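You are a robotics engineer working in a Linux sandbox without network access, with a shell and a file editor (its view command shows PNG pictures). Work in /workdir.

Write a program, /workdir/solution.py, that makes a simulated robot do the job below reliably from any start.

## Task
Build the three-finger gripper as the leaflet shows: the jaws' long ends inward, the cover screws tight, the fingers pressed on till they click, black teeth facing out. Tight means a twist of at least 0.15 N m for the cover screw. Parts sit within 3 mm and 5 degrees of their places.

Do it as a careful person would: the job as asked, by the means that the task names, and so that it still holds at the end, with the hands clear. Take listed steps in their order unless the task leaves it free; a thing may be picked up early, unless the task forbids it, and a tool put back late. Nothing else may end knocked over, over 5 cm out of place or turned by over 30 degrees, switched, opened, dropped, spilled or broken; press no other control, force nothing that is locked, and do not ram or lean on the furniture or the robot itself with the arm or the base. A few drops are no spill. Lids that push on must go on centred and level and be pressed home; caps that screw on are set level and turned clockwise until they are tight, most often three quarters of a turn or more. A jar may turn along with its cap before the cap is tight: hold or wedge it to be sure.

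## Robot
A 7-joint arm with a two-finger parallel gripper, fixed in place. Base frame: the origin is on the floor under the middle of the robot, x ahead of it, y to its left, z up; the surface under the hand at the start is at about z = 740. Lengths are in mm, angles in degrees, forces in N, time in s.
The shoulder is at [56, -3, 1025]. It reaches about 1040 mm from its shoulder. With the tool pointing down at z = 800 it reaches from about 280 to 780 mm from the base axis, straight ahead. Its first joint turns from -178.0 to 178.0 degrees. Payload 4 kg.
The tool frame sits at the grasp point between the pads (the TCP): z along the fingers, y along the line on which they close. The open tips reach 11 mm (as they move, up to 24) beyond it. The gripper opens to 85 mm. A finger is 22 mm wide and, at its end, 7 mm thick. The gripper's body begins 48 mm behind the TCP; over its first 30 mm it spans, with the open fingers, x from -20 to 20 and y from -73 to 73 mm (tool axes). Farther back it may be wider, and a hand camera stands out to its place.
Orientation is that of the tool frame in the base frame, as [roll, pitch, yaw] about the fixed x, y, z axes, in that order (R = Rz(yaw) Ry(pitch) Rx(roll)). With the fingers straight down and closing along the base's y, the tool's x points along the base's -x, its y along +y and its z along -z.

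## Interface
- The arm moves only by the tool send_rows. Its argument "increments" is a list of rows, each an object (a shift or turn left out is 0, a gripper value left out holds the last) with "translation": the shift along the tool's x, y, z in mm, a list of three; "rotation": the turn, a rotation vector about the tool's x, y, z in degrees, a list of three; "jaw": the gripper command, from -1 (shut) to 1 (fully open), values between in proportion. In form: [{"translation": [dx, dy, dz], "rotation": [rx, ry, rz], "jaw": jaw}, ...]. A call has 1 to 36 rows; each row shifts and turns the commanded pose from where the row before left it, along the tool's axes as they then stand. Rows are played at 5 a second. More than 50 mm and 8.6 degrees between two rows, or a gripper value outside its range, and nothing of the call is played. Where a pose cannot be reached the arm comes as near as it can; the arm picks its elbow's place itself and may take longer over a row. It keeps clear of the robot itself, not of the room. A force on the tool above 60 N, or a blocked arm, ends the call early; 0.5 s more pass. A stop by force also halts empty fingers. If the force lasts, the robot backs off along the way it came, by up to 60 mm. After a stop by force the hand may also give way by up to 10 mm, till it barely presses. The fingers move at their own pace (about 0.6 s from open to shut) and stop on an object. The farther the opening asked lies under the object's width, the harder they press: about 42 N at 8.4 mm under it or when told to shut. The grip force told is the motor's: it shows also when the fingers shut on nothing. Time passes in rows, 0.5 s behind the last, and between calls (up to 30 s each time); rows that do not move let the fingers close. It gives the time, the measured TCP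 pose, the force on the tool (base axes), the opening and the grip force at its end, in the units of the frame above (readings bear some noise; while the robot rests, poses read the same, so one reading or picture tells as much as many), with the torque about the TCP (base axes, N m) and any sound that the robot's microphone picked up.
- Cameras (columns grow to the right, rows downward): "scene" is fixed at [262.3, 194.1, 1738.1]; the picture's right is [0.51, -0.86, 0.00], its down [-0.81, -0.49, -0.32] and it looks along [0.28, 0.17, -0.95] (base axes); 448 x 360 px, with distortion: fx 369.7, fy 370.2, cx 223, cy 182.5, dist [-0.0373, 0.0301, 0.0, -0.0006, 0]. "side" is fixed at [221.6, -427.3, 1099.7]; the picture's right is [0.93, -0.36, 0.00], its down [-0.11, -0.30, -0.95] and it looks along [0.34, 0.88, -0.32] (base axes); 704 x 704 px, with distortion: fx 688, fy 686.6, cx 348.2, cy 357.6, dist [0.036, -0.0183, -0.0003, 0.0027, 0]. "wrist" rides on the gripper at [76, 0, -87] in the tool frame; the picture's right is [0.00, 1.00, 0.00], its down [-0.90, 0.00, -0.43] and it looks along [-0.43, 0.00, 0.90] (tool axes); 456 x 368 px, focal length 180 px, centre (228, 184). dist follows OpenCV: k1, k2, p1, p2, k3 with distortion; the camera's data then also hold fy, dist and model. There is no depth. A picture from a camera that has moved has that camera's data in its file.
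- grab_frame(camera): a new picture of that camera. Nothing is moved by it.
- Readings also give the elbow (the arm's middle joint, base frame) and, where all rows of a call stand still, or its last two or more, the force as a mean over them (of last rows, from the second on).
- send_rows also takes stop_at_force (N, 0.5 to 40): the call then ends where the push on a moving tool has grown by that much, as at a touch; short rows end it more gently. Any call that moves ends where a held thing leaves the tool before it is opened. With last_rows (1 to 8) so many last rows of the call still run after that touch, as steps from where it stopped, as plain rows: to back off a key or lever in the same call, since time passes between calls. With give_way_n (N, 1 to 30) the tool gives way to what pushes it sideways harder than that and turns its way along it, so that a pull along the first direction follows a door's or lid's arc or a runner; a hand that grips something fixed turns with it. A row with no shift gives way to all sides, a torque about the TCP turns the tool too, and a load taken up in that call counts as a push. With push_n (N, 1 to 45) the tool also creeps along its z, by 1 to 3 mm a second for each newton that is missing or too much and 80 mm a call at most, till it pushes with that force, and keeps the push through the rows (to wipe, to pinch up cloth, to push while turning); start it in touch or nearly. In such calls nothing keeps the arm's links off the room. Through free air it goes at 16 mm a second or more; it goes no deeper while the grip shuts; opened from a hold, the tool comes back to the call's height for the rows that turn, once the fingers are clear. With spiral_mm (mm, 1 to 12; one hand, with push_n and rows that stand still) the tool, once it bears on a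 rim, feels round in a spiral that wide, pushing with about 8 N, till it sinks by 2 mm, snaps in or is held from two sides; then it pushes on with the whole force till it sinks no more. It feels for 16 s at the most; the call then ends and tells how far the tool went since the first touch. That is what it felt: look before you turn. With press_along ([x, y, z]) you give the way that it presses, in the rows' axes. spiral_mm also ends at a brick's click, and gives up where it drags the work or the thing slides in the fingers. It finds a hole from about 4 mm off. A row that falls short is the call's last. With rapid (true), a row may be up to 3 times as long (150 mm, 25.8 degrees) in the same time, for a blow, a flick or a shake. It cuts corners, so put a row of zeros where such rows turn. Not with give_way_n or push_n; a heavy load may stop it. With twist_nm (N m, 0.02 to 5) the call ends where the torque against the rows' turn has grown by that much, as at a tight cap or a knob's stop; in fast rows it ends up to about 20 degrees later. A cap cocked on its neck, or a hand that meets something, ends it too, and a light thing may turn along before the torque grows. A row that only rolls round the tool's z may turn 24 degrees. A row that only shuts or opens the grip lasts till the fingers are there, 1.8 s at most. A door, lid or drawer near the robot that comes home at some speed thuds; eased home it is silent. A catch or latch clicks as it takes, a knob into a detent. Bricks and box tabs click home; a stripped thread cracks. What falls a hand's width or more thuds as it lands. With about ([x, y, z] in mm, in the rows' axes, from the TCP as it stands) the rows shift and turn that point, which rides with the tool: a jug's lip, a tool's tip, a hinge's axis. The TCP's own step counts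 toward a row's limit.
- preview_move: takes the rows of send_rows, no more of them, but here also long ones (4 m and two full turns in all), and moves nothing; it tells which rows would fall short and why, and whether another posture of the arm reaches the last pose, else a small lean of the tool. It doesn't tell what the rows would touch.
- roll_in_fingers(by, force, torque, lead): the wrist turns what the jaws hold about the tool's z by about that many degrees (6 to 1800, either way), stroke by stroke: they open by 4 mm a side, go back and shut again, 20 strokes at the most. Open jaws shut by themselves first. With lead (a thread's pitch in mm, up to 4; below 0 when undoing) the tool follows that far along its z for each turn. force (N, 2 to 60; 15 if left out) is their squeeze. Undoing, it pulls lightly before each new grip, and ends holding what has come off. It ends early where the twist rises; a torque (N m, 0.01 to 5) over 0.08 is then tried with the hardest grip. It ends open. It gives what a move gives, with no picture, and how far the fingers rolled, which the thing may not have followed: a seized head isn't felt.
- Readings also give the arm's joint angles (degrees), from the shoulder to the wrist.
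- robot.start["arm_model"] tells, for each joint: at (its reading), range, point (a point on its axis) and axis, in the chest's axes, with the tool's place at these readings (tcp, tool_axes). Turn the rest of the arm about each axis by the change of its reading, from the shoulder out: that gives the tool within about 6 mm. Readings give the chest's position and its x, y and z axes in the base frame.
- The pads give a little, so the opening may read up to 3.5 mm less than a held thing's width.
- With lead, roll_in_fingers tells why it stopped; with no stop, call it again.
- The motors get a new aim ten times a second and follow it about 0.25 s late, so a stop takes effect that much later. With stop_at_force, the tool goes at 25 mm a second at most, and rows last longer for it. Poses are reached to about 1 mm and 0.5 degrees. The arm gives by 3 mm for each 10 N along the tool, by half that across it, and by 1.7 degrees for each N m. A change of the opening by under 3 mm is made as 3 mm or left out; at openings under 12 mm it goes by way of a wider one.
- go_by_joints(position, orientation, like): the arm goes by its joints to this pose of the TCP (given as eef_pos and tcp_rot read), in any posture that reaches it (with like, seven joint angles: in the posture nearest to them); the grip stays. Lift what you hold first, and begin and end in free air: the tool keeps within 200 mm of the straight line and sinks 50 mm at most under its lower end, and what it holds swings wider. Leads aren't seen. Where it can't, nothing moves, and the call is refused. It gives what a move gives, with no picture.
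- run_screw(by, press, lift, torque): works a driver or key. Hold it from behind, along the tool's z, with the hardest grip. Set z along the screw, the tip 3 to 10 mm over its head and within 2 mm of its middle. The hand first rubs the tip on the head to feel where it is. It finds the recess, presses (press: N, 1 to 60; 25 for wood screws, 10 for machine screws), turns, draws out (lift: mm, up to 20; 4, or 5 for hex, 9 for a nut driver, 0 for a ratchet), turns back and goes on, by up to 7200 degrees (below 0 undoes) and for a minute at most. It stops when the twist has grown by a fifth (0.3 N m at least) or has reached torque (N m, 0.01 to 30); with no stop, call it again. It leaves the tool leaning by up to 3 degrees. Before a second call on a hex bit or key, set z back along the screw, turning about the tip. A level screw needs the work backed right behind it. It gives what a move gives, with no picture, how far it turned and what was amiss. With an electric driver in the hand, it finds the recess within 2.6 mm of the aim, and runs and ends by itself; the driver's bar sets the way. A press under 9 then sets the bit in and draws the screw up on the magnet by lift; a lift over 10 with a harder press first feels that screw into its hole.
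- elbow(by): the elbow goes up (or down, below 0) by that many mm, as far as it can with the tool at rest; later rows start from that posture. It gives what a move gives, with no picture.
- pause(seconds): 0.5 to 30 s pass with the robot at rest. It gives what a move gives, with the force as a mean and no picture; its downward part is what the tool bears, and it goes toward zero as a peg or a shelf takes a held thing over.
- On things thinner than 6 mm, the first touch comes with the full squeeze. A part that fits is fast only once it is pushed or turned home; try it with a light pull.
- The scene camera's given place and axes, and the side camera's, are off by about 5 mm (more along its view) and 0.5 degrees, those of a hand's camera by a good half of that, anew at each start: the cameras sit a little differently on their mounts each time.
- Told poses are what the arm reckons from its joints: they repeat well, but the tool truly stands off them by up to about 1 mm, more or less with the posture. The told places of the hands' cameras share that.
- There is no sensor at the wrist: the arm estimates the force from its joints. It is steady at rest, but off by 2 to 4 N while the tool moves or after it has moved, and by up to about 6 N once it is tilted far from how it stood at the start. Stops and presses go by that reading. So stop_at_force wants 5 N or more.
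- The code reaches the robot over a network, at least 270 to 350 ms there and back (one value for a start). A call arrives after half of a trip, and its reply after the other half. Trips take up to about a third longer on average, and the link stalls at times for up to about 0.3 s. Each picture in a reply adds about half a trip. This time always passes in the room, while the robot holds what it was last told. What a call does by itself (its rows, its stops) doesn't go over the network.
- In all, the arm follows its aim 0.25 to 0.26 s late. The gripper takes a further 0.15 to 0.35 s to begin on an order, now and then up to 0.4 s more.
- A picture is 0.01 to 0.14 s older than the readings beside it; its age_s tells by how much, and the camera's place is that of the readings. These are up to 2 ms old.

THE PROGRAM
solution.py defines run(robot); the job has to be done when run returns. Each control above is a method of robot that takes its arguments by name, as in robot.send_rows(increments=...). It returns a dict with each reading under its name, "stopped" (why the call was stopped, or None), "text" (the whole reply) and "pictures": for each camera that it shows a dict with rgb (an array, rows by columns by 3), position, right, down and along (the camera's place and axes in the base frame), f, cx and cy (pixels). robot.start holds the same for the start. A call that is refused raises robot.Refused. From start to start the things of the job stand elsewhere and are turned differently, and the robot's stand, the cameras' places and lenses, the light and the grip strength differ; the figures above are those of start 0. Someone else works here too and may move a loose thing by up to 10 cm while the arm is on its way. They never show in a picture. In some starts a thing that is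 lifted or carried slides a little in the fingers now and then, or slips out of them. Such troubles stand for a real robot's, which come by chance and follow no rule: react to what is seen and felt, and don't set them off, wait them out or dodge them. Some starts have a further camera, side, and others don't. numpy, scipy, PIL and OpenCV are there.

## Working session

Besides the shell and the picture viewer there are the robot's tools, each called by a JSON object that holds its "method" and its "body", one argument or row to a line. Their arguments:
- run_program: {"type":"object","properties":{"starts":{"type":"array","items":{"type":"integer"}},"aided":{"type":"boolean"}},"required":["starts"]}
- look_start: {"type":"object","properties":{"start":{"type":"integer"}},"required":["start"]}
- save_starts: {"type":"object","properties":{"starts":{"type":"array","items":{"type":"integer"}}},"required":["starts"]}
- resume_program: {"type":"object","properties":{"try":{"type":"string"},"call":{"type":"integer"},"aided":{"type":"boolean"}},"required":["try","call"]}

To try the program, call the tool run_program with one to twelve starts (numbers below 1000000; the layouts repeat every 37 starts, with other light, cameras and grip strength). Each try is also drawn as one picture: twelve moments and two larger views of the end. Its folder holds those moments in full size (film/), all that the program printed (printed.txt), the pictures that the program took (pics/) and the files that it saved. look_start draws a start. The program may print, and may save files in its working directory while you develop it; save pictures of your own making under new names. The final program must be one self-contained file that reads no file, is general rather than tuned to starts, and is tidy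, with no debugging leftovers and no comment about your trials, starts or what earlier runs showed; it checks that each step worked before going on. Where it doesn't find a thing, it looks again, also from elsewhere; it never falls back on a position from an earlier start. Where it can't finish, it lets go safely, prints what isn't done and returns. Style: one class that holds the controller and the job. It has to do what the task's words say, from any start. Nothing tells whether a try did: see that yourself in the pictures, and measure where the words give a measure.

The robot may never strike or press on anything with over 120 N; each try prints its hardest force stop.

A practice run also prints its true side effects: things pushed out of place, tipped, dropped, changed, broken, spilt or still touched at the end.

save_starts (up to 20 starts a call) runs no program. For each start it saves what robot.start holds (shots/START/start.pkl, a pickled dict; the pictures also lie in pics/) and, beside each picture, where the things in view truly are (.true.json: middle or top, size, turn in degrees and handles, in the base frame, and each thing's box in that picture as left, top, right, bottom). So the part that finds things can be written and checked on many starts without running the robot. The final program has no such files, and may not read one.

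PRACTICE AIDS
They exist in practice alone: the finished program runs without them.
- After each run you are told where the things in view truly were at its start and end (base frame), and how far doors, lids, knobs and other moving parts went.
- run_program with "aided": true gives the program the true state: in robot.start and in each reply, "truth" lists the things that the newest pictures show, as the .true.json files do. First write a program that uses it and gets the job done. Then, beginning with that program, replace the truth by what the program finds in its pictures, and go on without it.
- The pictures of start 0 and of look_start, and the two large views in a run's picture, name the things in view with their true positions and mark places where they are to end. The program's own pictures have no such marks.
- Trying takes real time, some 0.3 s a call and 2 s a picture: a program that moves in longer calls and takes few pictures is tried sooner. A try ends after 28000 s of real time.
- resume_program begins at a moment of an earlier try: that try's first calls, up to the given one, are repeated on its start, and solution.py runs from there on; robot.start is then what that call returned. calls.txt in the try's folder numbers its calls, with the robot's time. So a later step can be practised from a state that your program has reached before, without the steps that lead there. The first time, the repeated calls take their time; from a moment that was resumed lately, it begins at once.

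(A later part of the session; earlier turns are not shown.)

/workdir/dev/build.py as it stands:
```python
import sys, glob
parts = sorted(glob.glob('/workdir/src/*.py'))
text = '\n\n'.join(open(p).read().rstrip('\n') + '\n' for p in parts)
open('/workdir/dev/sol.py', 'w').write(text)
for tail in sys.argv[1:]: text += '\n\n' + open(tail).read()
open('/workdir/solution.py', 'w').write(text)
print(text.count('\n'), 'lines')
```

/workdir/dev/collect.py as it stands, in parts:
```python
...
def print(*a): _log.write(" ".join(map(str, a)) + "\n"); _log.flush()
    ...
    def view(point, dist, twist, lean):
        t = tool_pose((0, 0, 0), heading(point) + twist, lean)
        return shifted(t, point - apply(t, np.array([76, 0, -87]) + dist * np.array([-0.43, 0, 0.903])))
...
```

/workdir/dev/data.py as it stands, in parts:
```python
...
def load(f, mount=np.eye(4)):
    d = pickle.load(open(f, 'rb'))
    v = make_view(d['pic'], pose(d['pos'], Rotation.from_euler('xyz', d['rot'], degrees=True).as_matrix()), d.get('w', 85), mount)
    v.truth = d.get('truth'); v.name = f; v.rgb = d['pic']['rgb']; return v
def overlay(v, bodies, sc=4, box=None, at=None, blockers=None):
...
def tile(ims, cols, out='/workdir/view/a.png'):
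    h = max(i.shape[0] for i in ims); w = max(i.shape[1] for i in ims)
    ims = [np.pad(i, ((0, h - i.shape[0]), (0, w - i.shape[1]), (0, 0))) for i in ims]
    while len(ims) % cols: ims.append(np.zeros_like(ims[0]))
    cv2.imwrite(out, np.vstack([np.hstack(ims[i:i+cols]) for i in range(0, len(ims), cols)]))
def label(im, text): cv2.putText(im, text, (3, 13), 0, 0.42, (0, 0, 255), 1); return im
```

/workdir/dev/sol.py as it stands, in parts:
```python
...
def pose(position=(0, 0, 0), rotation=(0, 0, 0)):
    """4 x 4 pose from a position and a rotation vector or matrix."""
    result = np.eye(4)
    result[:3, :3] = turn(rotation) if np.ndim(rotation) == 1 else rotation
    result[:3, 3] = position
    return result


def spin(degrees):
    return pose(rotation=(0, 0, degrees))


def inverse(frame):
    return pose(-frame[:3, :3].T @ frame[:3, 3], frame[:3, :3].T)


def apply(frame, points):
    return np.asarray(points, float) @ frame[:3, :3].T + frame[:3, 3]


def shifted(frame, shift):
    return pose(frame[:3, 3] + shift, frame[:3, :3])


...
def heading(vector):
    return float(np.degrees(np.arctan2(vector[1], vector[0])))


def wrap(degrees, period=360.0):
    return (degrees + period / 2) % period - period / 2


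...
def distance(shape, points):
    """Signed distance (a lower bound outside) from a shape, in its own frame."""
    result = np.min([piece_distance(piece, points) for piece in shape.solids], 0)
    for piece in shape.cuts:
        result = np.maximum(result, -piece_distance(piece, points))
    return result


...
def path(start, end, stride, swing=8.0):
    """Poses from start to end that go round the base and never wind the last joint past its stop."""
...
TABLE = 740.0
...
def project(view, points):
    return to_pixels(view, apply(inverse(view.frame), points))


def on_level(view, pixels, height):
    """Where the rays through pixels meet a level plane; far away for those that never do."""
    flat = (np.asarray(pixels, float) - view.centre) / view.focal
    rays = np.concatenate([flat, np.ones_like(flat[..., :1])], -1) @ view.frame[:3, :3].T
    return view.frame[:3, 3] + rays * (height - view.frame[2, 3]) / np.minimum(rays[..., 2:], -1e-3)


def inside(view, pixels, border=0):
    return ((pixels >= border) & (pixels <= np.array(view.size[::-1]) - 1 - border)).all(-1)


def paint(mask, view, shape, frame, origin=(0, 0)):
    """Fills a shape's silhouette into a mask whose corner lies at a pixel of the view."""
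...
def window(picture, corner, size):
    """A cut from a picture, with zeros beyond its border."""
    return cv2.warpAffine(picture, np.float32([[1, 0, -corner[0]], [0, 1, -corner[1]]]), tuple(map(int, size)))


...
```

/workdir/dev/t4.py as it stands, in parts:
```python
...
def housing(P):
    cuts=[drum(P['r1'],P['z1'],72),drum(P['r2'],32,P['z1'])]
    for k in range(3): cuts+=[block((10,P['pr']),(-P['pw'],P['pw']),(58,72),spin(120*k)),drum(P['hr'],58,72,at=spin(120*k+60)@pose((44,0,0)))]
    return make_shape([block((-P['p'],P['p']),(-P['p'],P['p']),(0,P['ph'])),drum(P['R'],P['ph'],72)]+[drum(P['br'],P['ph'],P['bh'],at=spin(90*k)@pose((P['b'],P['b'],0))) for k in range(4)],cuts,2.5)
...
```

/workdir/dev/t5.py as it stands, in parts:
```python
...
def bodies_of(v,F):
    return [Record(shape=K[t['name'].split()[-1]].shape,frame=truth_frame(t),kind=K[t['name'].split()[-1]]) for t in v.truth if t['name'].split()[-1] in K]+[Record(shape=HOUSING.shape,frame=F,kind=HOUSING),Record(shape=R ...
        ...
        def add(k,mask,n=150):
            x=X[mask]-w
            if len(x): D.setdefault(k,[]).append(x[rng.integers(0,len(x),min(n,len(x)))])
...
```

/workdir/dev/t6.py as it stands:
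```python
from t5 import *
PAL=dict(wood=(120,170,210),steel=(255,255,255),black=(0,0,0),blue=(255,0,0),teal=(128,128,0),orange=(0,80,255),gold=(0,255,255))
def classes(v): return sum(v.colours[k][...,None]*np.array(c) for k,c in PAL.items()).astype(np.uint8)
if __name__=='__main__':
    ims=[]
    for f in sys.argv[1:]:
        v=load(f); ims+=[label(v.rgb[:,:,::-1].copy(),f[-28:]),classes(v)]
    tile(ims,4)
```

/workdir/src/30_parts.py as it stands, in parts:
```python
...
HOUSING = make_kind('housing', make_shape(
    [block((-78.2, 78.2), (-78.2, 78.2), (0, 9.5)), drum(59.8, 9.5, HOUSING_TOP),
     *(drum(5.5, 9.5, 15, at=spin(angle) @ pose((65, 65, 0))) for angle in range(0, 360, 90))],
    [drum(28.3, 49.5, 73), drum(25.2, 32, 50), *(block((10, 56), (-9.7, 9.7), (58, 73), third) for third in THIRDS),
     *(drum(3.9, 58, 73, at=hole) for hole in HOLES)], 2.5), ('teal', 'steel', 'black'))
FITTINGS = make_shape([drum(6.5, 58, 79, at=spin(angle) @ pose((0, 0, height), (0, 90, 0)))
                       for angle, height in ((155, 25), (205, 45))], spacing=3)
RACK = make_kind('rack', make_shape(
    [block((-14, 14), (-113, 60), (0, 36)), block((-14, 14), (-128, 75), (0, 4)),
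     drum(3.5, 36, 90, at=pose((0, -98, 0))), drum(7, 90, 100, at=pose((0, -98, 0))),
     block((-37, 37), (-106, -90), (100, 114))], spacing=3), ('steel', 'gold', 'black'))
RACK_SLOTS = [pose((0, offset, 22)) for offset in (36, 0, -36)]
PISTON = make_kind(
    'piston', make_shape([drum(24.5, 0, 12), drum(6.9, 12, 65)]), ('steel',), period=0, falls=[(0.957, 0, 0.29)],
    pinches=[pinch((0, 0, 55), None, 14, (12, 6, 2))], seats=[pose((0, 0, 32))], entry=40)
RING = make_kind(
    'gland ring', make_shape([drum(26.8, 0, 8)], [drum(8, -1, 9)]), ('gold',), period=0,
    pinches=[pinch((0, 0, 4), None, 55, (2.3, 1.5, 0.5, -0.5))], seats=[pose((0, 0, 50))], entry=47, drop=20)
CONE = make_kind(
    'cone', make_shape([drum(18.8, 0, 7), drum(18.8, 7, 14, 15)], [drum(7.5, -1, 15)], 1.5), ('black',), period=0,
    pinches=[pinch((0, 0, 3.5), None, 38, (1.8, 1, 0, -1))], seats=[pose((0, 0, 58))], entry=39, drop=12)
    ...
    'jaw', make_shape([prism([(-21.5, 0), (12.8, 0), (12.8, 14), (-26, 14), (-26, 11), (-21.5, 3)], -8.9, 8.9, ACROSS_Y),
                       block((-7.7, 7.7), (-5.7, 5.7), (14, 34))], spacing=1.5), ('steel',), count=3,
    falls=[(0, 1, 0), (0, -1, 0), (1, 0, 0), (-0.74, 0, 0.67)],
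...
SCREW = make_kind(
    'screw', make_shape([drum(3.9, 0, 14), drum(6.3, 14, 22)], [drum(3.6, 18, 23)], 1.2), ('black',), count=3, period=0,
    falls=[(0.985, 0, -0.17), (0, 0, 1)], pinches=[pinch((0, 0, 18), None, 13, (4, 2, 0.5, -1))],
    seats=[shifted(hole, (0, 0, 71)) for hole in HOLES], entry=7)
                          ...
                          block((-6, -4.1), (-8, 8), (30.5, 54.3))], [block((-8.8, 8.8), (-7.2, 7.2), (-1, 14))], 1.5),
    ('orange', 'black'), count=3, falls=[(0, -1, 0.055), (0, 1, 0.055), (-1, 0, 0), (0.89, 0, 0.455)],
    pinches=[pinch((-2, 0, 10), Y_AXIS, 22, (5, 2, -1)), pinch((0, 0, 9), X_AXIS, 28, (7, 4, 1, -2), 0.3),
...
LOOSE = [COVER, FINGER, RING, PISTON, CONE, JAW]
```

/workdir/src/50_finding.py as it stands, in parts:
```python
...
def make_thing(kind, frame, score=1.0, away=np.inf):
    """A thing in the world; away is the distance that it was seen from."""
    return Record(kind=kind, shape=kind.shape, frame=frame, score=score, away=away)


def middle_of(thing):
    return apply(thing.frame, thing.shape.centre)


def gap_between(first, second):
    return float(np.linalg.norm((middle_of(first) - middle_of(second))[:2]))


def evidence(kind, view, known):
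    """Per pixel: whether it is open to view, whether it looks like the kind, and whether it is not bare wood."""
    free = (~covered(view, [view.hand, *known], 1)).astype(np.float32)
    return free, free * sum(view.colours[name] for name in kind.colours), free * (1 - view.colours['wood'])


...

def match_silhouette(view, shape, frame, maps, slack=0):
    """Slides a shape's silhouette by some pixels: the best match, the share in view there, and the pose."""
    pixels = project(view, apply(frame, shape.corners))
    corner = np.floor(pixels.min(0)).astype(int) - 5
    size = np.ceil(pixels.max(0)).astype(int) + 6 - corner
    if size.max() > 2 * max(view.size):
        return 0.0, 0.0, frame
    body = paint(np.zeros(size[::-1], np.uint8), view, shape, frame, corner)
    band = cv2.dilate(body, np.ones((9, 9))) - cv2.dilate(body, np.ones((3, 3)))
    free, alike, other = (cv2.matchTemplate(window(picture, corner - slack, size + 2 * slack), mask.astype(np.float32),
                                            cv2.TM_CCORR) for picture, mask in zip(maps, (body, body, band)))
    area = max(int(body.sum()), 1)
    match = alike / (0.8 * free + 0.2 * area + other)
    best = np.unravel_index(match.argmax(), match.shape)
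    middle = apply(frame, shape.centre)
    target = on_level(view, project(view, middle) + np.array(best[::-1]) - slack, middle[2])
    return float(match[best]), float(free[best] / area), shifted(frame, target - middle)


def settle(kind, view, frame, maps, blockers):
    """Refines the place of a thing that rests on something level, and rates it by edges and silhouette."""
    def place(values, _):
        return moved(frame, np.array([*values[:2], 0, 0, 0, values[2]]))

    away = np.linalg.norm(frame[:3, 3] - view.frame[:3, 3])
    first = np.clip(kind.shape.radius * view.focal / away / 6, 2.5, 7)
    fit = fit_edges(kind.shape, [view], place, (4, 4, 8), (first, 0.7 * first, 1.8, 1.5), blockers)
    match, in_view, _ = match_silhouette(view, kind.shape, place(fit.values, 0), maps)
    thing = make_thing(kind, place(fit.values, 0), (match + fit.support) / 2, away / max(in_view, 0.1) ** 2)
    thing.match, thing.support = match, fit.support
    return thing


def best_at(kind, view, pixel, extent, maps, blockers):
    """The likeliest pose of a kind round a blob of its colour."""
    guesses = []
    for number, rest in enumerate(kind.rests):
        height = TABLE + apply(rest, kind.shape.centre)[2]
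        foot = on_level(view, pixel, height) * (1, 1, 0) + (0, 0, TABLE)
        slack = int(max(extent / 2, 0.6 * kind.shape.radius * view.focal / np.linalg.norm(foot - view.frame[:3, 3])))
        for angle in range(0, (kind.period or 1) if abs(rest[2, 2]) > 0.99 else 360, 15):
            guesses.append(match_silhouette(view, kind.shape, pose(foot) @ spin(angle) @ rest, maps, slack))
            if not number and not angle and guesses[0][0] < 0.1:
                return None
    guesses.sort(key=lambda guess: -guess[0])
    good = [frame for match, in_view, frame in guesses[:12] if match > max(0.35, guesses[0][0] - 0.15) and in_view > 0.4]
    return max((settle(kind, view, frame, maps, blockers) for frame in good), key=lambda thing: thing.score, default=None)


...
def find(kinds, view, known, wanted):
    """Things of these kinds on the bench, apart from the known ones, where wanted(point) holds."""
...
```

View /workdir/view/a.png

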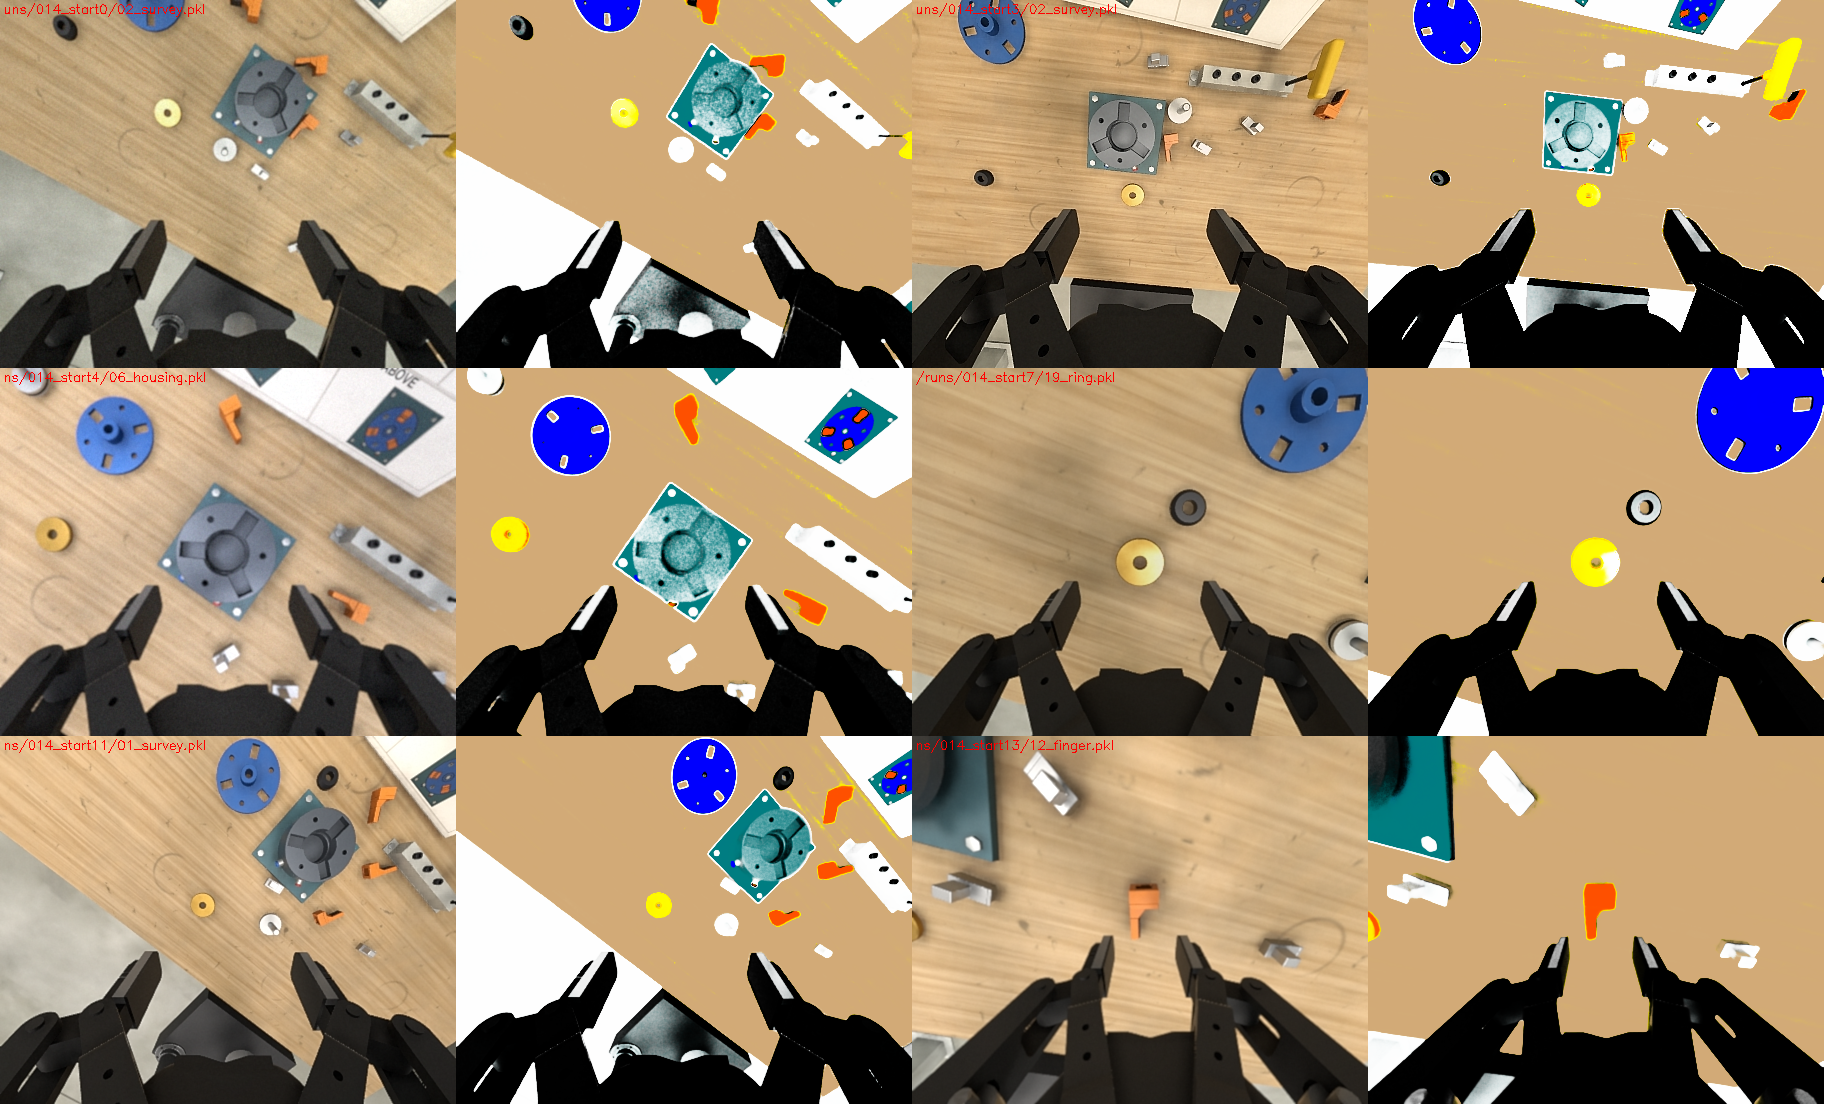

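```bash
cd /workdir && python3 - <<'EOF'
p='/workdir/src/30_parts.py'; s=open(p).read()
s=s.replace("('orange', 'black'), count=3","('orange', 'black', 'gold'), count=3")
s=s.replace("('gold',), period=0","('gold', 'steel', 'orange'), period=0")
s=s.replace("1.5), ('black',), period=0","1.5), ('black', 'steel', 'teal'), period=0")
s=s.replace("('steel',), period=0","('steel', 'black'), period=0")
s=s.replace("('steel',), count=3","('steel', 'black'), count=3")
s=s.replace("1.2), ('black',), count=3","1.2), ('black', 'steel', 'teal'), count=3")
open(p,'w').write(s)
p='/workdir/src/50_finding.py'; s=open(p).read()
s=s.replace("""    return free, free * sum(view.colours[name] for name in kind.colours), free * (1 - view.colours['wood'])""",
"""    alike = view.colours[kind.colours[0]] + 0.75 * sum(view.colours[name] for name in kind.colours[1:])
    return free, free * alike, free * (1 - view.colours['wood'])""")
open(p,'w').write(s)
EOF
python3 dev/build.py && cat > dev/t7.py <<'EOF'
from t6 import *
import time
from multiprocessing import Pool
def fixed(F): return [make_thing(HOUSING,F),Record(shape=FITTINGS,frame=F),make_thing(RACK,F@pose((125,-194,0)))]+[make_thing(SCREW,F@pose((125,-194,0))@s) for s in RACK_SLOTS]
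def one(f):
    r=os.path.dirname(f); m,F=cal[r]; v=load(f,m); known=fixed(F); t=time.time()
    lim=650 if 'survey' in f else 400
    def wanted(p): q=apply(inverse(F),p); return np.linalg.norm(q[:2])<520 and np.linalg.norm(p-v.frame[:3,3])<lim
    found=find(LOOSE,v,known,wanted); dt=time.time()-t; out=[]
    B=[b for b in bodies_of(v,F) if b.kind in LOOSE]; used=set()
    for b in B:
        c=middle_of(b); away=np.linalg.norm(c-v.frame[:3,3])
        vis=match_silhouette(v,b.shape,b.frame,evidence(b.kind,v,known))[1]
        hit=[(gap_between(b,x),i) for i,x in enumerate(found) if x.kind is b.kind and gap_between(b,x)<15]
        if hit:
            g,i=min(hit); used.add(i); x=found[i]; R=inverse(b.frame)@x.frame; tilt=np.degrees(np.arccos(np.clip((b.frame[2,:3]@x.frame[2,:3]),-1,1)))
            yaw=wrap(heading((x.frame@inverse(b.frame))[:3,0]),b.kind.period or 1e-9)
            out.append(('hit',f,b.kind.name,away,vis,x.score,x.match,x.support,g,yaw,tilt,c))
        elif wanted(c): out.append(('miss',f,b.kind.name,away,vis,0,0,0,0,0,0,c))
    for i,x in enumerate(found):
        if i not in used: out.append(('false',f,x.kind.name,np.linalg.norm(middle_of(x)-v.frame[:3,3]),x.away,x.score,x.match,x.support,0,0,0,middle_of(x)))
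    return out,dt
if __name__=='__main__':
    fs=[f for r in RUNS for f in sorted(glob.glob(r+'/*.pkl'))][::int(sys.argv[1])]
    res=Pool(2).map(one,fs,4); O=[o for r,_ in res for o in r]; print('time',np.percentile([d for _,d in res],[50,90,100]))
    pickle.dump(O,open('det.pkl','wb'))
    for k in LOOSE:
        for lo,hi in ((0,230),(230,400),(400,700)):
            S=[o for o in O if o[2]==k.name and lo<=o[3]<hi]; h=[o for o in S if o[0]=='hit' and o[4]>0.85]
            if not h: continue
            A=np.array([o[5:11] for o in h])
            print(f"{k.name:10s} {lo}-{hi} hit {len(h)} miss {sum(o[0]=='miss' and o[4]>0.85 for o in S)} false {[round(o[5],2) for o in S if o[0]=='false']} score",np.percentile(A[:,0],[0,10,50]),'gap',np.percentile(A[:,3],[50,90,100]),'yaw>8',(abs(A[:,4])>8).sum(),'yaw90%',np.percentile(abs(A[:,4]),90).round(1),'tilt',(A[:,5]>10).sum())
EOF
cd dev && time OMP_NUM_THREADS=1 python3 t7.py 2
```

```text
626 lines
time [ 3.34  7.62 41.06]
cover      0-230 hit 7 miss 0 false [] score [0.76 0.77 0.82] gap [0.72 1.55 1.61] yaw>8 3 yaw90% 25.1 tilt 0
cover      230-400 hit 12 miss 0 false [] score [0.76 0.77 0.83] gap [1.4  1.99 2.3 ] yaw>8 2 yaw90% 13.9 tilt 0
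cover      400-700 hit 13 miss 0 false [] score [0.72 0.75 0.81] gap [1.28 2.22 2.29] yaw>8 4 yaw90% 23.3 tilt 0
finger     0-230 hit 41 miss 0 false [0.47] score [0.71 0.74 0.82] gap [0.81 1.31 1.45] yaw>8 0 yaw90% 0.7 tilt 0
finger     230-400 hit 80 miss 0 false [0.53, 0.63, 0.55, 0.54, 0.65, 0.48, 0.61] score [0.71 0.74 0.82] gap [0.9  1.79 3.18] yaw>8 0 yaw90% 0.9 tilt 0
finger     400-700 hit 63 miss 0 false [0.62] score [0.72 0.75 0.82] gap [1.43 2.62 3.39] yaw>8 0 yaw90% 1.3 tilt 0
gland ring 0-230 hit 10 miss 0 false [] score [0.77 0.79 0.81] gap [1.05 1.31 1.38] yaw>8 0 yaw90% 0.0 tilt 0
gland ring 230-400 hit 26 miss 0 false [0.51] score [0.74 0.79 0.83] gap [1.07 1.98 2.17] yaw>8 0 yaw90% 0.0 tilt 0
gland ring 400-700 hit 23 miss 0 false [] score [0.78 0.8  0.85] gap [1.93 3.05 3.5 ] yaw>8 0 yaw90% 0.0 tilt 0
piston     0-230 hit 19 miss 0 false [0.46, 0.47, 0.46, 0.47] score [0.76 0.79 0.84] gap [0.92 1.5  1.62] yaw>8 0 yaw90% 0.0 tilt 0
piston     230-400 hit 11 miss 0 false [0.53, 0.52, 0.48, 0.56, 0.46, 0.47, 0.46, 0.67, 0.47, 0.48, 0.49, 0.59, 0.59, 0.48, 0.47, 0.5, 0.46, 0.49, 0.71, 0.5, 0.48, 0.51, 0.57, 0.48, 0.48, 0.53, 0.46, 0.47, 0.46, 0.49, 0.52, 0.54, 0.48, 0.45, 0.48, 0.56, 0.46, 0.58, 0.49, 0.48, 0.49, 0.55, 0.57, 0.55, 0.45, 0.49, 0.52, 0.47, 0.47, 0.55, 0.57, 0.48, 0.52, 0.51, 0.63, 0.45, 0.48, 0.48, 0.51, 0.55] score [0.65 0.7  0.78] gap [1.1  1.9  2.35] yaw>8 0 yaw90% 0.0 tilt 0
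piston     400-700 hit 23 miss 0 false [0.5, 0.54, 0.54, 0.56, 0.58, 0.46, 0.46, 0.53, 0.49, 0.49, 0.55, 0.52, 0.46, 0.58, 0.57, 0.56, 0.5, 0.48, 0.61, 0.48, 0.6, 0.6, 0.48, 0.47, 0.56, 0.5, 0.53, 0.49, 0.51, 0.47, 0.51, 0.6, 0.5, 0.46, 0.47, 0.46, 0.46, 0.45] score [0.73 0.74 0.82] gap [1.48 2.72 4.17] yaw>8 0 yaw90% 0.0 tilt 0
cone       0-230 hit 14 miss 0 false [] score [0.75 0.75 0.79] gap [0.84 1.55 1.8 ] yaw>8 0 yaw90% 0.0 tilt 0
cone       230-400 hit 20 miss 0 false [0.46] score [0.65 0.67 0.77] gap [0.95 2.24 2.92] yaw>8 0 yaw90% 0.0 tilt 0
cone       400-700 hit 19 miss 1 false [0.48, 0.47, 0.5] score [0.58 0.62 0.72] gap [1.19 2.09 2.3 ] yaw>8 0 yaw90% 0.0 tilt 0
jaw        0-230 hit 47 miss 0 false [0.57, 0.47, 0.47, 0.54, 0.51, 0.6, 0.51, 0.45, 0.47, 0.5] score [0.66 0.71 0.82] gap [0.67 1.16 1.53] yaw>8 0 yaw90% 1.0 tilt 0
jaw        230-400 hit 91 miss 2 false [0.5, 0.62, 0.51, 0.54, 0.45, 0.46, 0.63, 0.51, 0.49, 0.6, 0.49, 0.54, 0.6, 0.51, 0.5, 0.5, 0.46, 0.57, 0.49, 0.55, 0.54, 0.57, 0.46, 0.48, 0.47, 0.49, 0.62, 0.48, 0.53, 0.49, 0.52, 0.49, 0.59, 0.47, 0.54, 0.48, 0.48, 0.46, 0.47, 0.5, 0.59, 0.72, 0.54, 0.45, 0.48, 0.51, 0.6, 0.52, 0.53, 0.62, 0.51, 0.47, 0.56, 0.61, 0.6, 0.62, 0.52, 0.49, 0.51, 0.52, 0.47, 0.47, 0.62, 0.52, 0.51, 0.48] score [0.58 0.63 0.75] gap [1.01 1.78 3.74] yaw>8 1 yaw90% 1.7 tilt 1
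jaw        400-700 hit 69 miss 1 false [0.58, 0.57, 0.49, 0.58, 0.48, 0.58, 0.49, 0.46, 0.6, 0.5, 0.65, 0.52, 0.54, 0.54, 0.61, 0.53, 0.61, 0.65, 0.49, 0.57, 0.6, 0.61, 0.57, 0.64, 0.6, 0.6, 0.61, 0.68, 0.5, 0.58, 0.48] score [0.5  0.68 0.8 ] gap [1.56 3.1  6.13] yaw>8 4 yaw90% 3.7 tilt 4
real	5m43.336s
user	11m16.196s
sys	0m3.104s
```

```bash
cd /workdir/dev && cat > t8.py <<'EOF'
from t6 import *
O=pickle.load(open('det.pkl','rb')); ims=[]
S=[o for o in O if o[0]=='false' and o[5]>float(sys.argv[1]) or o[0]=='miss' and o[4]>0.85 or o[0]=='hit' and o[4]>0.85 and (o[10]>10 or abs(o[9])>8 or o[5]<0.6)]
print(len(S))
for o in S[:96]:
    m,F=cal[os.path.dirname(o[1])]; v=load(o[1],m); c=project(v,o[11]); im=window(v.rgb[:,:,::-1].copy(),(c-36).astype(int),(72,72)); im=cv2.resize(im,None,fx=2.1,fy=2.1,interpolation=cv2.INTER_CUBIC)
    cv2.circle(im,(76,76),2,(0,255,0),-1); label(im,f'{o[0][0]} {o[2][:4]} {o[6]:.2f} {o[7]:.2f}'); cv2.putText(im,o[1].split('start')[1][:6],(3,146),0,0.4,(0,0,255)); ims.append(im)
tile(ims,12)
EOF
OMP_NUM_THREADS=1 python3 t8.py 0.55
```

```text
93
```

View /workdir/view/a.png

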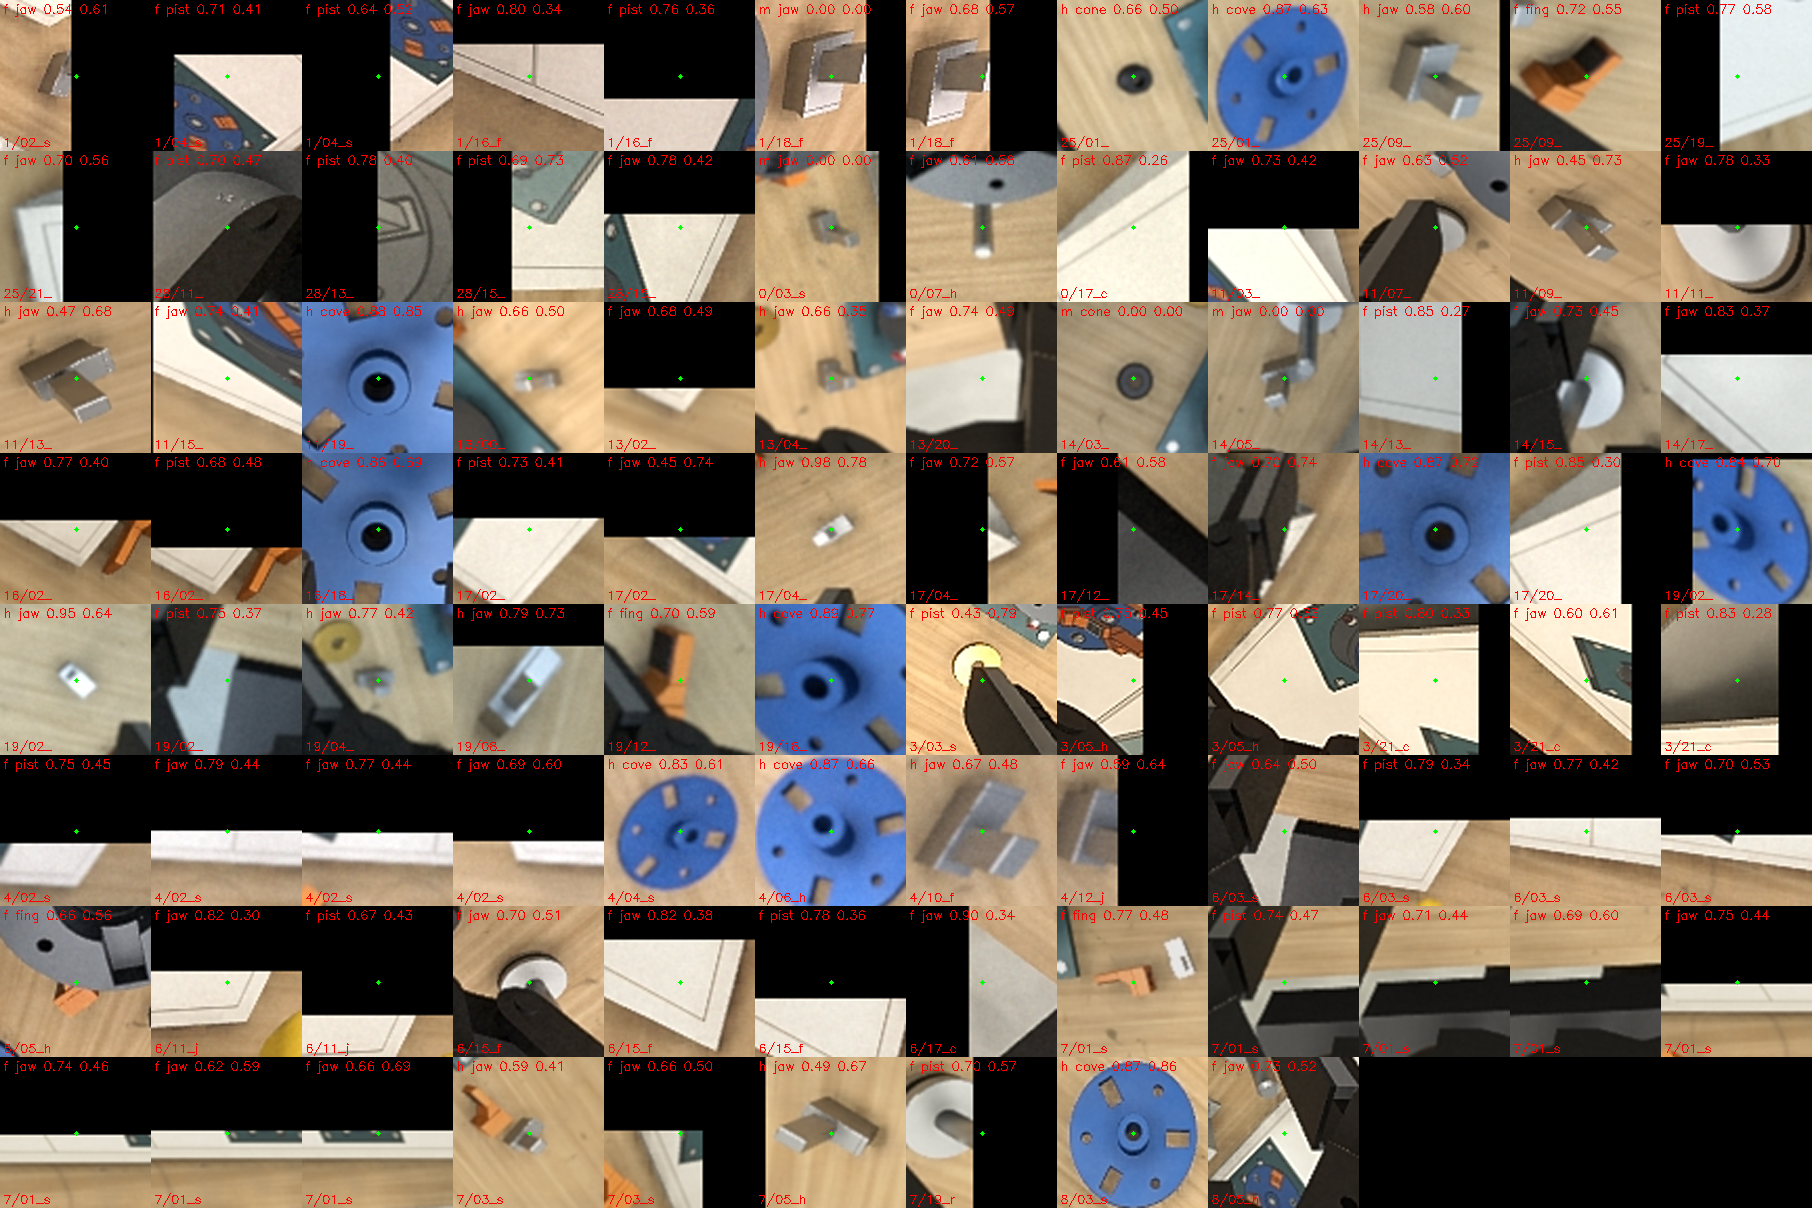

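```bash
cd /workdir && python3 - <<'EOF'
p='/workdir/src/50_finding.py'; s=open(p).read()
a=s.index('def best_at(')
s=s[:a]+'''def best_at(kind, view, pixel, slack, maps, blockers):
    """The likeliest pose of a kind round a blob of its colour."""
    guesses = []
    for rest in kind.rests:
        foot = on_level(view, pixel, TABLE + apply(rest, kind.shape.centre)[2]) * (1, 1, 0) + (0, 0, TABLE)
        for angle in range(0, (kind.period or 1) if abs(rest[2, 2]) > 0.99 else 360, 15):
            guesses.append(match_silhouette(view, kind.shape, pose(foot) @ spin(angle) @ rest, maps, slack))
    guesses.sort(key=lambda guess: -guess[0])
    good = [frame for match, in_view, frame in guesses[:8] if match > max(0.4, guesses[0][0] - 0.12) and in_view > 0.5]
    return max((settle(kind, view, frame, maps, blockers) for frame in good), key=lambda thing: thing.score, default=None)


def candidates(kind, view, known, wanted):
    """Fits of a kind to those blobs of its colour that are of a fitting size and have wood round them."""
    maps = evidence(kind, view, known)
    seeds = (view.colours[kind.colours[0]] * maps[0] > 0.4).astype(np.uint8)
    _, labels, boxes, middles = cv2.connectedComponentsWithStats(cv2.morphologyEx(seeds, cv2.MORPH_OPEN, np.ones((2, 2))))
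    wood = maps[0] * view.colours['wood']
    for number, (box, pixel) in enumerate(zip(boxes[1:], middles[1:]), 1):
        point = on_level(view, pixel, TABLE + 10)
        size = kind.shape.radius * view.focal / apply(inverse(view.frame), point)[2]
        if not max(0.08 * size ** 2, 8) < box[4] < 9 * size ** 2 or not wanted(point):
            continue
        blob = (labels == number).astype(np.uint8)
        rim = cv2.dilate(blob, np.ones((11, 11))) > cv2.dilate(blob, np.ones((5, 5)))
        if wood[rim].mean() > 0.25 and inside(view, np.array([box[:2], box[:2] + box[2:4]]), 2).all():
            thing = best_at(kind, view, pixel, int(max(box[2] / 2, box[3] / 2, 0.6 * size)), maps, known)
            if thing and thing.score > 0.5 and thing.in_view > 0.7:
                yield thing


def overlap(first, second):
    points = apply(inverse(first.frame) @ second.frame, second.shape.points)
    return gap_between(first, second) < 12 or distance(first.shape, points).min() < -4


def find(kinds, view, known, wanted):
    """Things of these kinds on the bench, apart from the known ones, where wanted(point) holds."""
    found = []
    fresh = [thing for kind in kinds for thing in candidates(kind, view, known, wanted)]
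    for thing in sorted(fresh, key=lambda thing: -thing.score):
        if not any(overlap(other, thing) for other in found):
            found.append(thing)

    def beside(point):
        return wanted(point) and any(np.linalg.norm(point - middle_of(thing)) < thing.shape.radius + 45 for thing in found)

    return found + find(kinds, view, [*known, *found], beside) if found else []
'''
s=s.replace("""    thing.match, thing.support = match, fit.support
""","""    thing.match, thing.support, thing.in_view = match, fit.support, in_view
""")
open(p,'w').write(s)
EOF
python3 dev/build.py && cd dev && cat > prof.py <<'EOF'
import cProfile, pstats
from t7 import *
fs=[f for r in RUNS for f in sorted(glob.glob(r+'/*.pkl'))][::31]
cProfile.run('for f in fs: one(f)','/tmp/p'); print(len(fs)); pstats.Stats('/tmp/p').sort_stats('cumtime').print_stats(28)
EOF
OMP_NUM_THREADS=1 python3 prof.py | cut -c1-130 | tail -38
```

```text
633 lines
Fri Dec 25 03:00:03 2026    /tmp/p

         3543328 function calls (3535425 primitive calls) in 18.013 seconds

   Ordered by: cumulative time
   List reduced from 291 to 28 due to restriction <28>

   ncalls  tottime  percall  cumtime  percall filename:lineno(function)
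        1    0.000    0.000   18.013   18.013 {built-in method builtins.exec}
        1    0.010    0.010   18.013   18.013 <string>:1(<module>)
       11    0.003    0.000   18.003    1.637 /workdir/dev/t7.py:5(one)
    22/11    0.001    0.000   16.890    1.535 /workdir/dev/sol.py:622(find)
      177    0.047    0.000   16.877    0.095 /workdir/dev/sol.py:598(candidates)
      111    0.040    0.000   16.526    0.149 /workdir/dev/sol.py:586(best_at)
     6569    0.223    0.000   10.350    0.002 /workdir/dev/sol.py:553(match_silhouette)
    26272    0.073    0.000    8.917    0.000 /workdir/dev/sol.py:562(<genexpr>)
    19704    8.063    0.000    8.063    0.000 {matchTemplate}
22804/14920    0.009    0.000    6.578    0.000 {built-in method builtins.max}
      459    0.001    0.000    6.571    0.014 /workdir/dev/sol.py:595(<genexpr>)
      348    0.009    0.000    6.569    0.019 /workdir/dev/sol.py:572(settle)
      348    0.222    0.001    6.063    0.017 /workdir/dev/sol.py:443(fit_edges)
      696    0.052    0.000    4.462    0.006 /workdir/dev/sol.py:413(seen_edges)
     5592    0.626    0.000    4.251    0.001 /workdir/dev/sol.py:169(hidden)
    25974    0.140    0.000    3.288    0.000 /workdir/dev/sol.py:96(distance)
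   147621    1.415    0.000    2.988    0.000 /workdir/dev/sol.py:83(piece_distance)
   207577    1.346    0.000    1.346    0.000 {method 'reduce' of 'numpy.ufunc' objects}
   229540    0.942    0.000    0.984    0.000 /workdir/dev/sol.py:38(apply)
   110615    0.046    0.000    0.849    0.000 {method 'max' of 'numpy.ndarray' objects}
       11    0.002    0.000    0.830    0.075 /workdir/dev/data.py:6(load)
       11    0.002    0.000    0.820    0.075 /workdir/dev/sol.py:366(make_view)
    19704    0.084    0.000    0.757    0.000 /workdir/dev/sol.py:548(window)
     1392    0.349    0.000    0.756    0.001 /workdir/dev/sol.py:424(nearest_edges)
       11    0.407    0.037    0.744    0.068 /workdir/dev/sol.py:515(colour_shares)
    19704    0.673    0.000    0.673    0.000 {warpAffine}
     8484    0.162    0.000    0.670    0.000 /workdir/dev/sol.py:395(paint)
```

```bash
cd /workdir && python3 - <<'EOF'
p='/workdir/src/50_finding.py'; s=open(p).read()
a=s.index('def match_silhouette('); b=s.index('def settle(')
s=s[:a]+'''def match_silhouette(view, shape, frame, maps, slack=0):
    """Slides a shape's silhouette by some pixels: the best match, the share in view there, and the pose."""
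    pixels = project(view, apply(frame, shape.corners))
    corner = np.floor(pixels.min(0)).astype(int) - 5
    size = np.ceil(pixels.max(0)).astype(int) + 6 - corner
    if size.max() > 2 * max(view.size):
        return 0.0, 0.0, frame
    body = paint(np.zeros(size[::-1], np.uint8), view, shape, frame, corner).astype(np.float32)
    band = cv2.dilate(body, np.ones((9, 9))) - cv2.dilate(body, np.ones((3, 3)))
    scores = cv2.matchTemplate(window(maps[1], corner - slack, size + 2 * slack), body - 0.5 * band, cv2.TM_CCORR)
    shift = np.array(cv2.minMaxLoc(scores)[3]) - slack
    free, alike, other = ((window(picture, corner + shift, size) * mask).sum()
                          for picture, mask in zip(maps, (body, body, band)))
    area, middle = max(body.sum(), 1), apply(frame, shape.centre)
    target = on_level(view, project(view, middle) + shift, middle[2])
    return alike / (0.8 * free + 0.2 * area + other), free / area, shifted(frame, target - middle)


'''+s[b:]
open(p,'w').write(s)
EOF
python3 dev/build.py && cd dev && cat > t9.py <<'EOF'
from t7 import *
def job(r):
    m,F=cal[r]; out=[]
    for f in sorted(glob.glob(r+'/*survey.pkl'))+sorted(glob.glob(r+'/*housing.pkl')):
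        v=load(f); t=time.time(); s=f[-22:-4]
        if 'survey' in f:
            H=find([HOUSING],v,[],lambda p:np.linalg.norm(p[:2])<900)
            s+=' H '+' '.join(f'{h.score:.2f}({h.match:.2f}) d{np.linalg.norm((h.frame-F)[:2,3]):.0f} y{heading((inverse(F)@h.frame)[:3,0]):.0f}' for h in H)+f' vis{match_silhouette(v,HOUSING.shape,F,evidence(HOUSING,v,[]))[1]:.2f}'
        v=load(f,m); R0=F@pose((125,-194,0))
        H=find([RACK],v,[make_thing(HOUSING,F)],lambda p:np.linalg.norm(p-F[:3,3])<500)
        s+=' | R '+' '.join(f'{h.score:.2f}({h.match:.2f}) d{np.linalg.norm((h.frame-R0)[:2,3]):.1f} y{heading((inverse(R0)@h.frame)[:3,0]):.1f}' for h in H)+f' vis{match_silhouette(v,RACK.shape,R0,evidence(RACK,v,[make_thing(HOUSING,F)]))[1]:.2f} {time.time()-t:.1f}s'
        out.append(s)
    return '\n'.join(out)
if __name__=='__main__':
    for s in Pool(2).map(job,RUNS[::2]): print(s)
    ims=[]
    for r in RUNS[3:5]:
        m,F=cal[r]
        for f in sorted(glob.glob(r+'/*housing.pkl'))[:3]:
            v=load(f,m); im=overlay(v,[Record(shape=FITTINGS,frame=F)],3,200,at=apply(F,(-60,0,30)),blockers=[make_thing(HOUSING,F)]); ims.append(im)
    tile(ims,3)
EOF
OMP_NUM_THREADS=1 python3 t9.py
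```

```text
632 lines
3_start1/00_survey H  vis0.47 | R  vis0.00 0.1s
3_start1/01_survey H 0.66(0.80) d8 y-0 vis1.00 | R  vis0.08 1.0s
3_start1/02_survey H 0.69(0.82) d4 y0 vis1.00 | R  vis0.63 1.2s
3_start1/03_survey H 0.68(0.82) d0 y-0 vis1.00 | R 0.75(0.85) d1.4 y0.2 vis1.00 0.7s
3_start1/04_survey H 0.63(0.78) d3 y0 vis1.00 | R 0.79(0.84) d0.7 y0.1 vis1.00 1.0s
_start1/05_housing | R  vis0.00 0.0s
_start1/06_housing | R  vis0.56 0.2s
_start1/07_housing | R 0.72(0.79) d3.6 y0.2 vis0.78 0.2s
_start1/08_housing | R  vis0.03 0.1s
_start28/00_survey H  vis0.74 | R  vis0.91 0.1s
_start28/01_survey H 0.73(0.82) d2 y0 vis1.00 | R 0.76(0.82) d1.9 y0.0 vis1.00 0.6s
_start28/02_survey H 0.80(0.85) d2 y0 vis1.00 | R 0.77(0.86) d1.4 y0.0 vis1.00 1.2s
_start28/03_survey H 0.78(0.87) d4 y0 vis1.00 | R 0.54(0.69) d589.9 y-0.6 vis0.56 1.3s
_start28/04_survey H 0.71(0.82) d5 y0 vis0.93 | R  vis0.00 0.8s
start28/05_housing | R  vis0.24 0.1s
start28/06_housing | R  vis0.30 0.4s
start28/07_housing | R  vis0.00 0.1s
start28/08_housing | R  vis0.08 0.1s
_start11/00_survey H 0.73(0.83) d5 y-0 vis0.91 | R  vis0.00 0.5s
_start11/01_survey H 0.78(0.89) d2 y-0 vis1.00 | R 0.51(0.67) d542.4 y179.3 vis0.67 0.9s
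_start11/02_survey H 0.75(0.85) d2 y-0 vis1.00 | R 0.80(0.87) d0.5 y0.1 vis1.00 0.7s
_start11/03_survey H 0.75(0.83) d4 y-0 vis0.98 | R 0.83(0.86) d0.0 y-0.1 0.51(0.58) d27.6 y0.2 vis1.00 0.8s
_start11/04_survey H  vis0.45 | R  vis0.60 0.1s
start11/05_housing | R  vis0.00 0.2s
start11/06_housing | R  vis0.55 0.2s
start11/07_housing | R  vis0.54 0.3s
start11/08_housing | R  vis0.05 0.2s
_start14/00_survey H 0.54(0.73) d13 y-89 vis0.70 | R  vis0.72 0.6s
_start14/01_survey H 0.63(0.81) d4 y-0 vis1.00 | R 0.74(0.86) d0.8 y0.0 vis1.00 1.3s
_start14/02_survey H 0.74(0.86) d3 y-0 vis1.00 | R 0.75(0.87) d1.1 y0.0 vis1.00 1.5s
_start14/03_survey H 0.74(0.86) d4 y0 vis1.00 | R  vis0.57 1.7s
_start14/04_survey H 0.69(0.84) d4 y0 vis1.00 | R  vis0.02 1.5s
start14/05_housing | R  vis0.28 0.3s
start14/06_housing | R  vis0.56 0.2s
start14/07_housing | R  vis0.00 0.5s
start14/08_housing | R  vis0.13 0.4s
_start17/00_survey H  vis0.72 | R  vis0.00 0.1s
_start17/01_survey H 0.72(0.86) d5 y-0 vis1.00 | R  vis0.28 1.1s
_start17/02_survey H 0.82(0.87) d4 y-0 vis1.00 | R 0.76(0.85) d0.5 y0.1 vis0.85 1.0s
_start17/03_survey H 0.76(0.86) d4 y-0 vis1.00 | R 0.80(0.89) d1.3 y-0.0 vis1.00 0.6s
_start17/04_survey H 0.69(0.79) d4 y-0 vis0.90 | R 0.75(0.85) d1.5 y-0.2 vis1.00 0.6s
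start17/05_housing | R  vis0.00 0.1s
start17/06_housing | R  vis0.59 0.2s
start17/07_housing | R 0.71(0.82) d1.7 y0.0 vis0.73 0.2s
start17/08_housing | R  vis0.02 0.1s
4_start3/00_survey H 0.70(0.74) d4 y-0 vis0.86 | R 0.73(0.78) d51.0 y179.7 vis0.88 0.8s
4_start3/01_survey H 0.77(0.80) d3 y-0 vis1.00 | R 0.77(0.83) d1.5 y-0.1 vis0.98 0.9s
4_start3/02_survey H 0.83(0.84) d4 y-0 vis1.00 | R 0.78(0.84) d1.1 y0.1 vis1.00 1.2s
4_start3/03_survey H 0.82(0.84) d6 y-0 vis1.00 | R  vis0.42 0.8s
4_start3/04_survey H 0.76(0.82) d8 y-0 vis0.97 | R  vis0.00 0.6s
_start3/05_housing | R  vis0.26 0.4s
_start3/06_housing | R  vis0.51 0.4s
_start3/07_housing | R  vis0.00 0.3s
_start3/08_housing | R  vis0.10 0.4s
4_start6/00_survey H  vis0.41 | R  vis0.00 0.6s
4_start6/01_survey H 0.68(0.83) d4 y-0 vis0.98 | R  vis0.03 0.8s
4_start6/02_survey H 0.80(0.86) d3 y0 vis1.00 | R 0.79(0.85) d0.8 y0.0 vis0.71 0.7s
4_start6/03_survey H 0.78(0.83) d4 y0 vis1.00 | R 0.82(0.88) d1.0 y0.1 vis1.00 0.7s
4_start6/04_survey H  vis0.88 | R 0.79(0.82) d0.4 y-0.1 0.50(0.55) d25.6 y0.2 vis1.00 0.4s
_start6/05_housing | R  vis0.00 0.1s
_start6/06_housing | R  vis0.57 0.2s
_start6/07_housing | R  vis0.53 0.5s
_start6/08_housing | R  vis0.02 0.1s
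4_start8/00_survey H  vis0.68 | R  vis0.86 0.1s
4_start8/01_survey H 0.62(0.80) d7 y0 vis1.00 | R 0.80(0.83) d0.5 y0.0 vis1.00 0.8s
4_start8/02_survey H 0.71(0.84) d3 y-0 vis1.00 | R 0.81(0.87) d1.1 y0.0 vis1.00 1.1s
4_start8/03_survey H 0.72(0.84) d2 y-0 vis1.00 | R  vis0.63 1.3s
4_start8/04_survey H 0.65(0.82) d4 y-0 vis0.97 | R  vis0.00 0.5s
_start8/05_housing | R  vis0.12 0.3s
_start8/06_housing | R  vis0.25 0.6s
_start8/07_housing | R  vis0.00 0.5s
_start8/08_housing | R  vis0.09 0.3s
```

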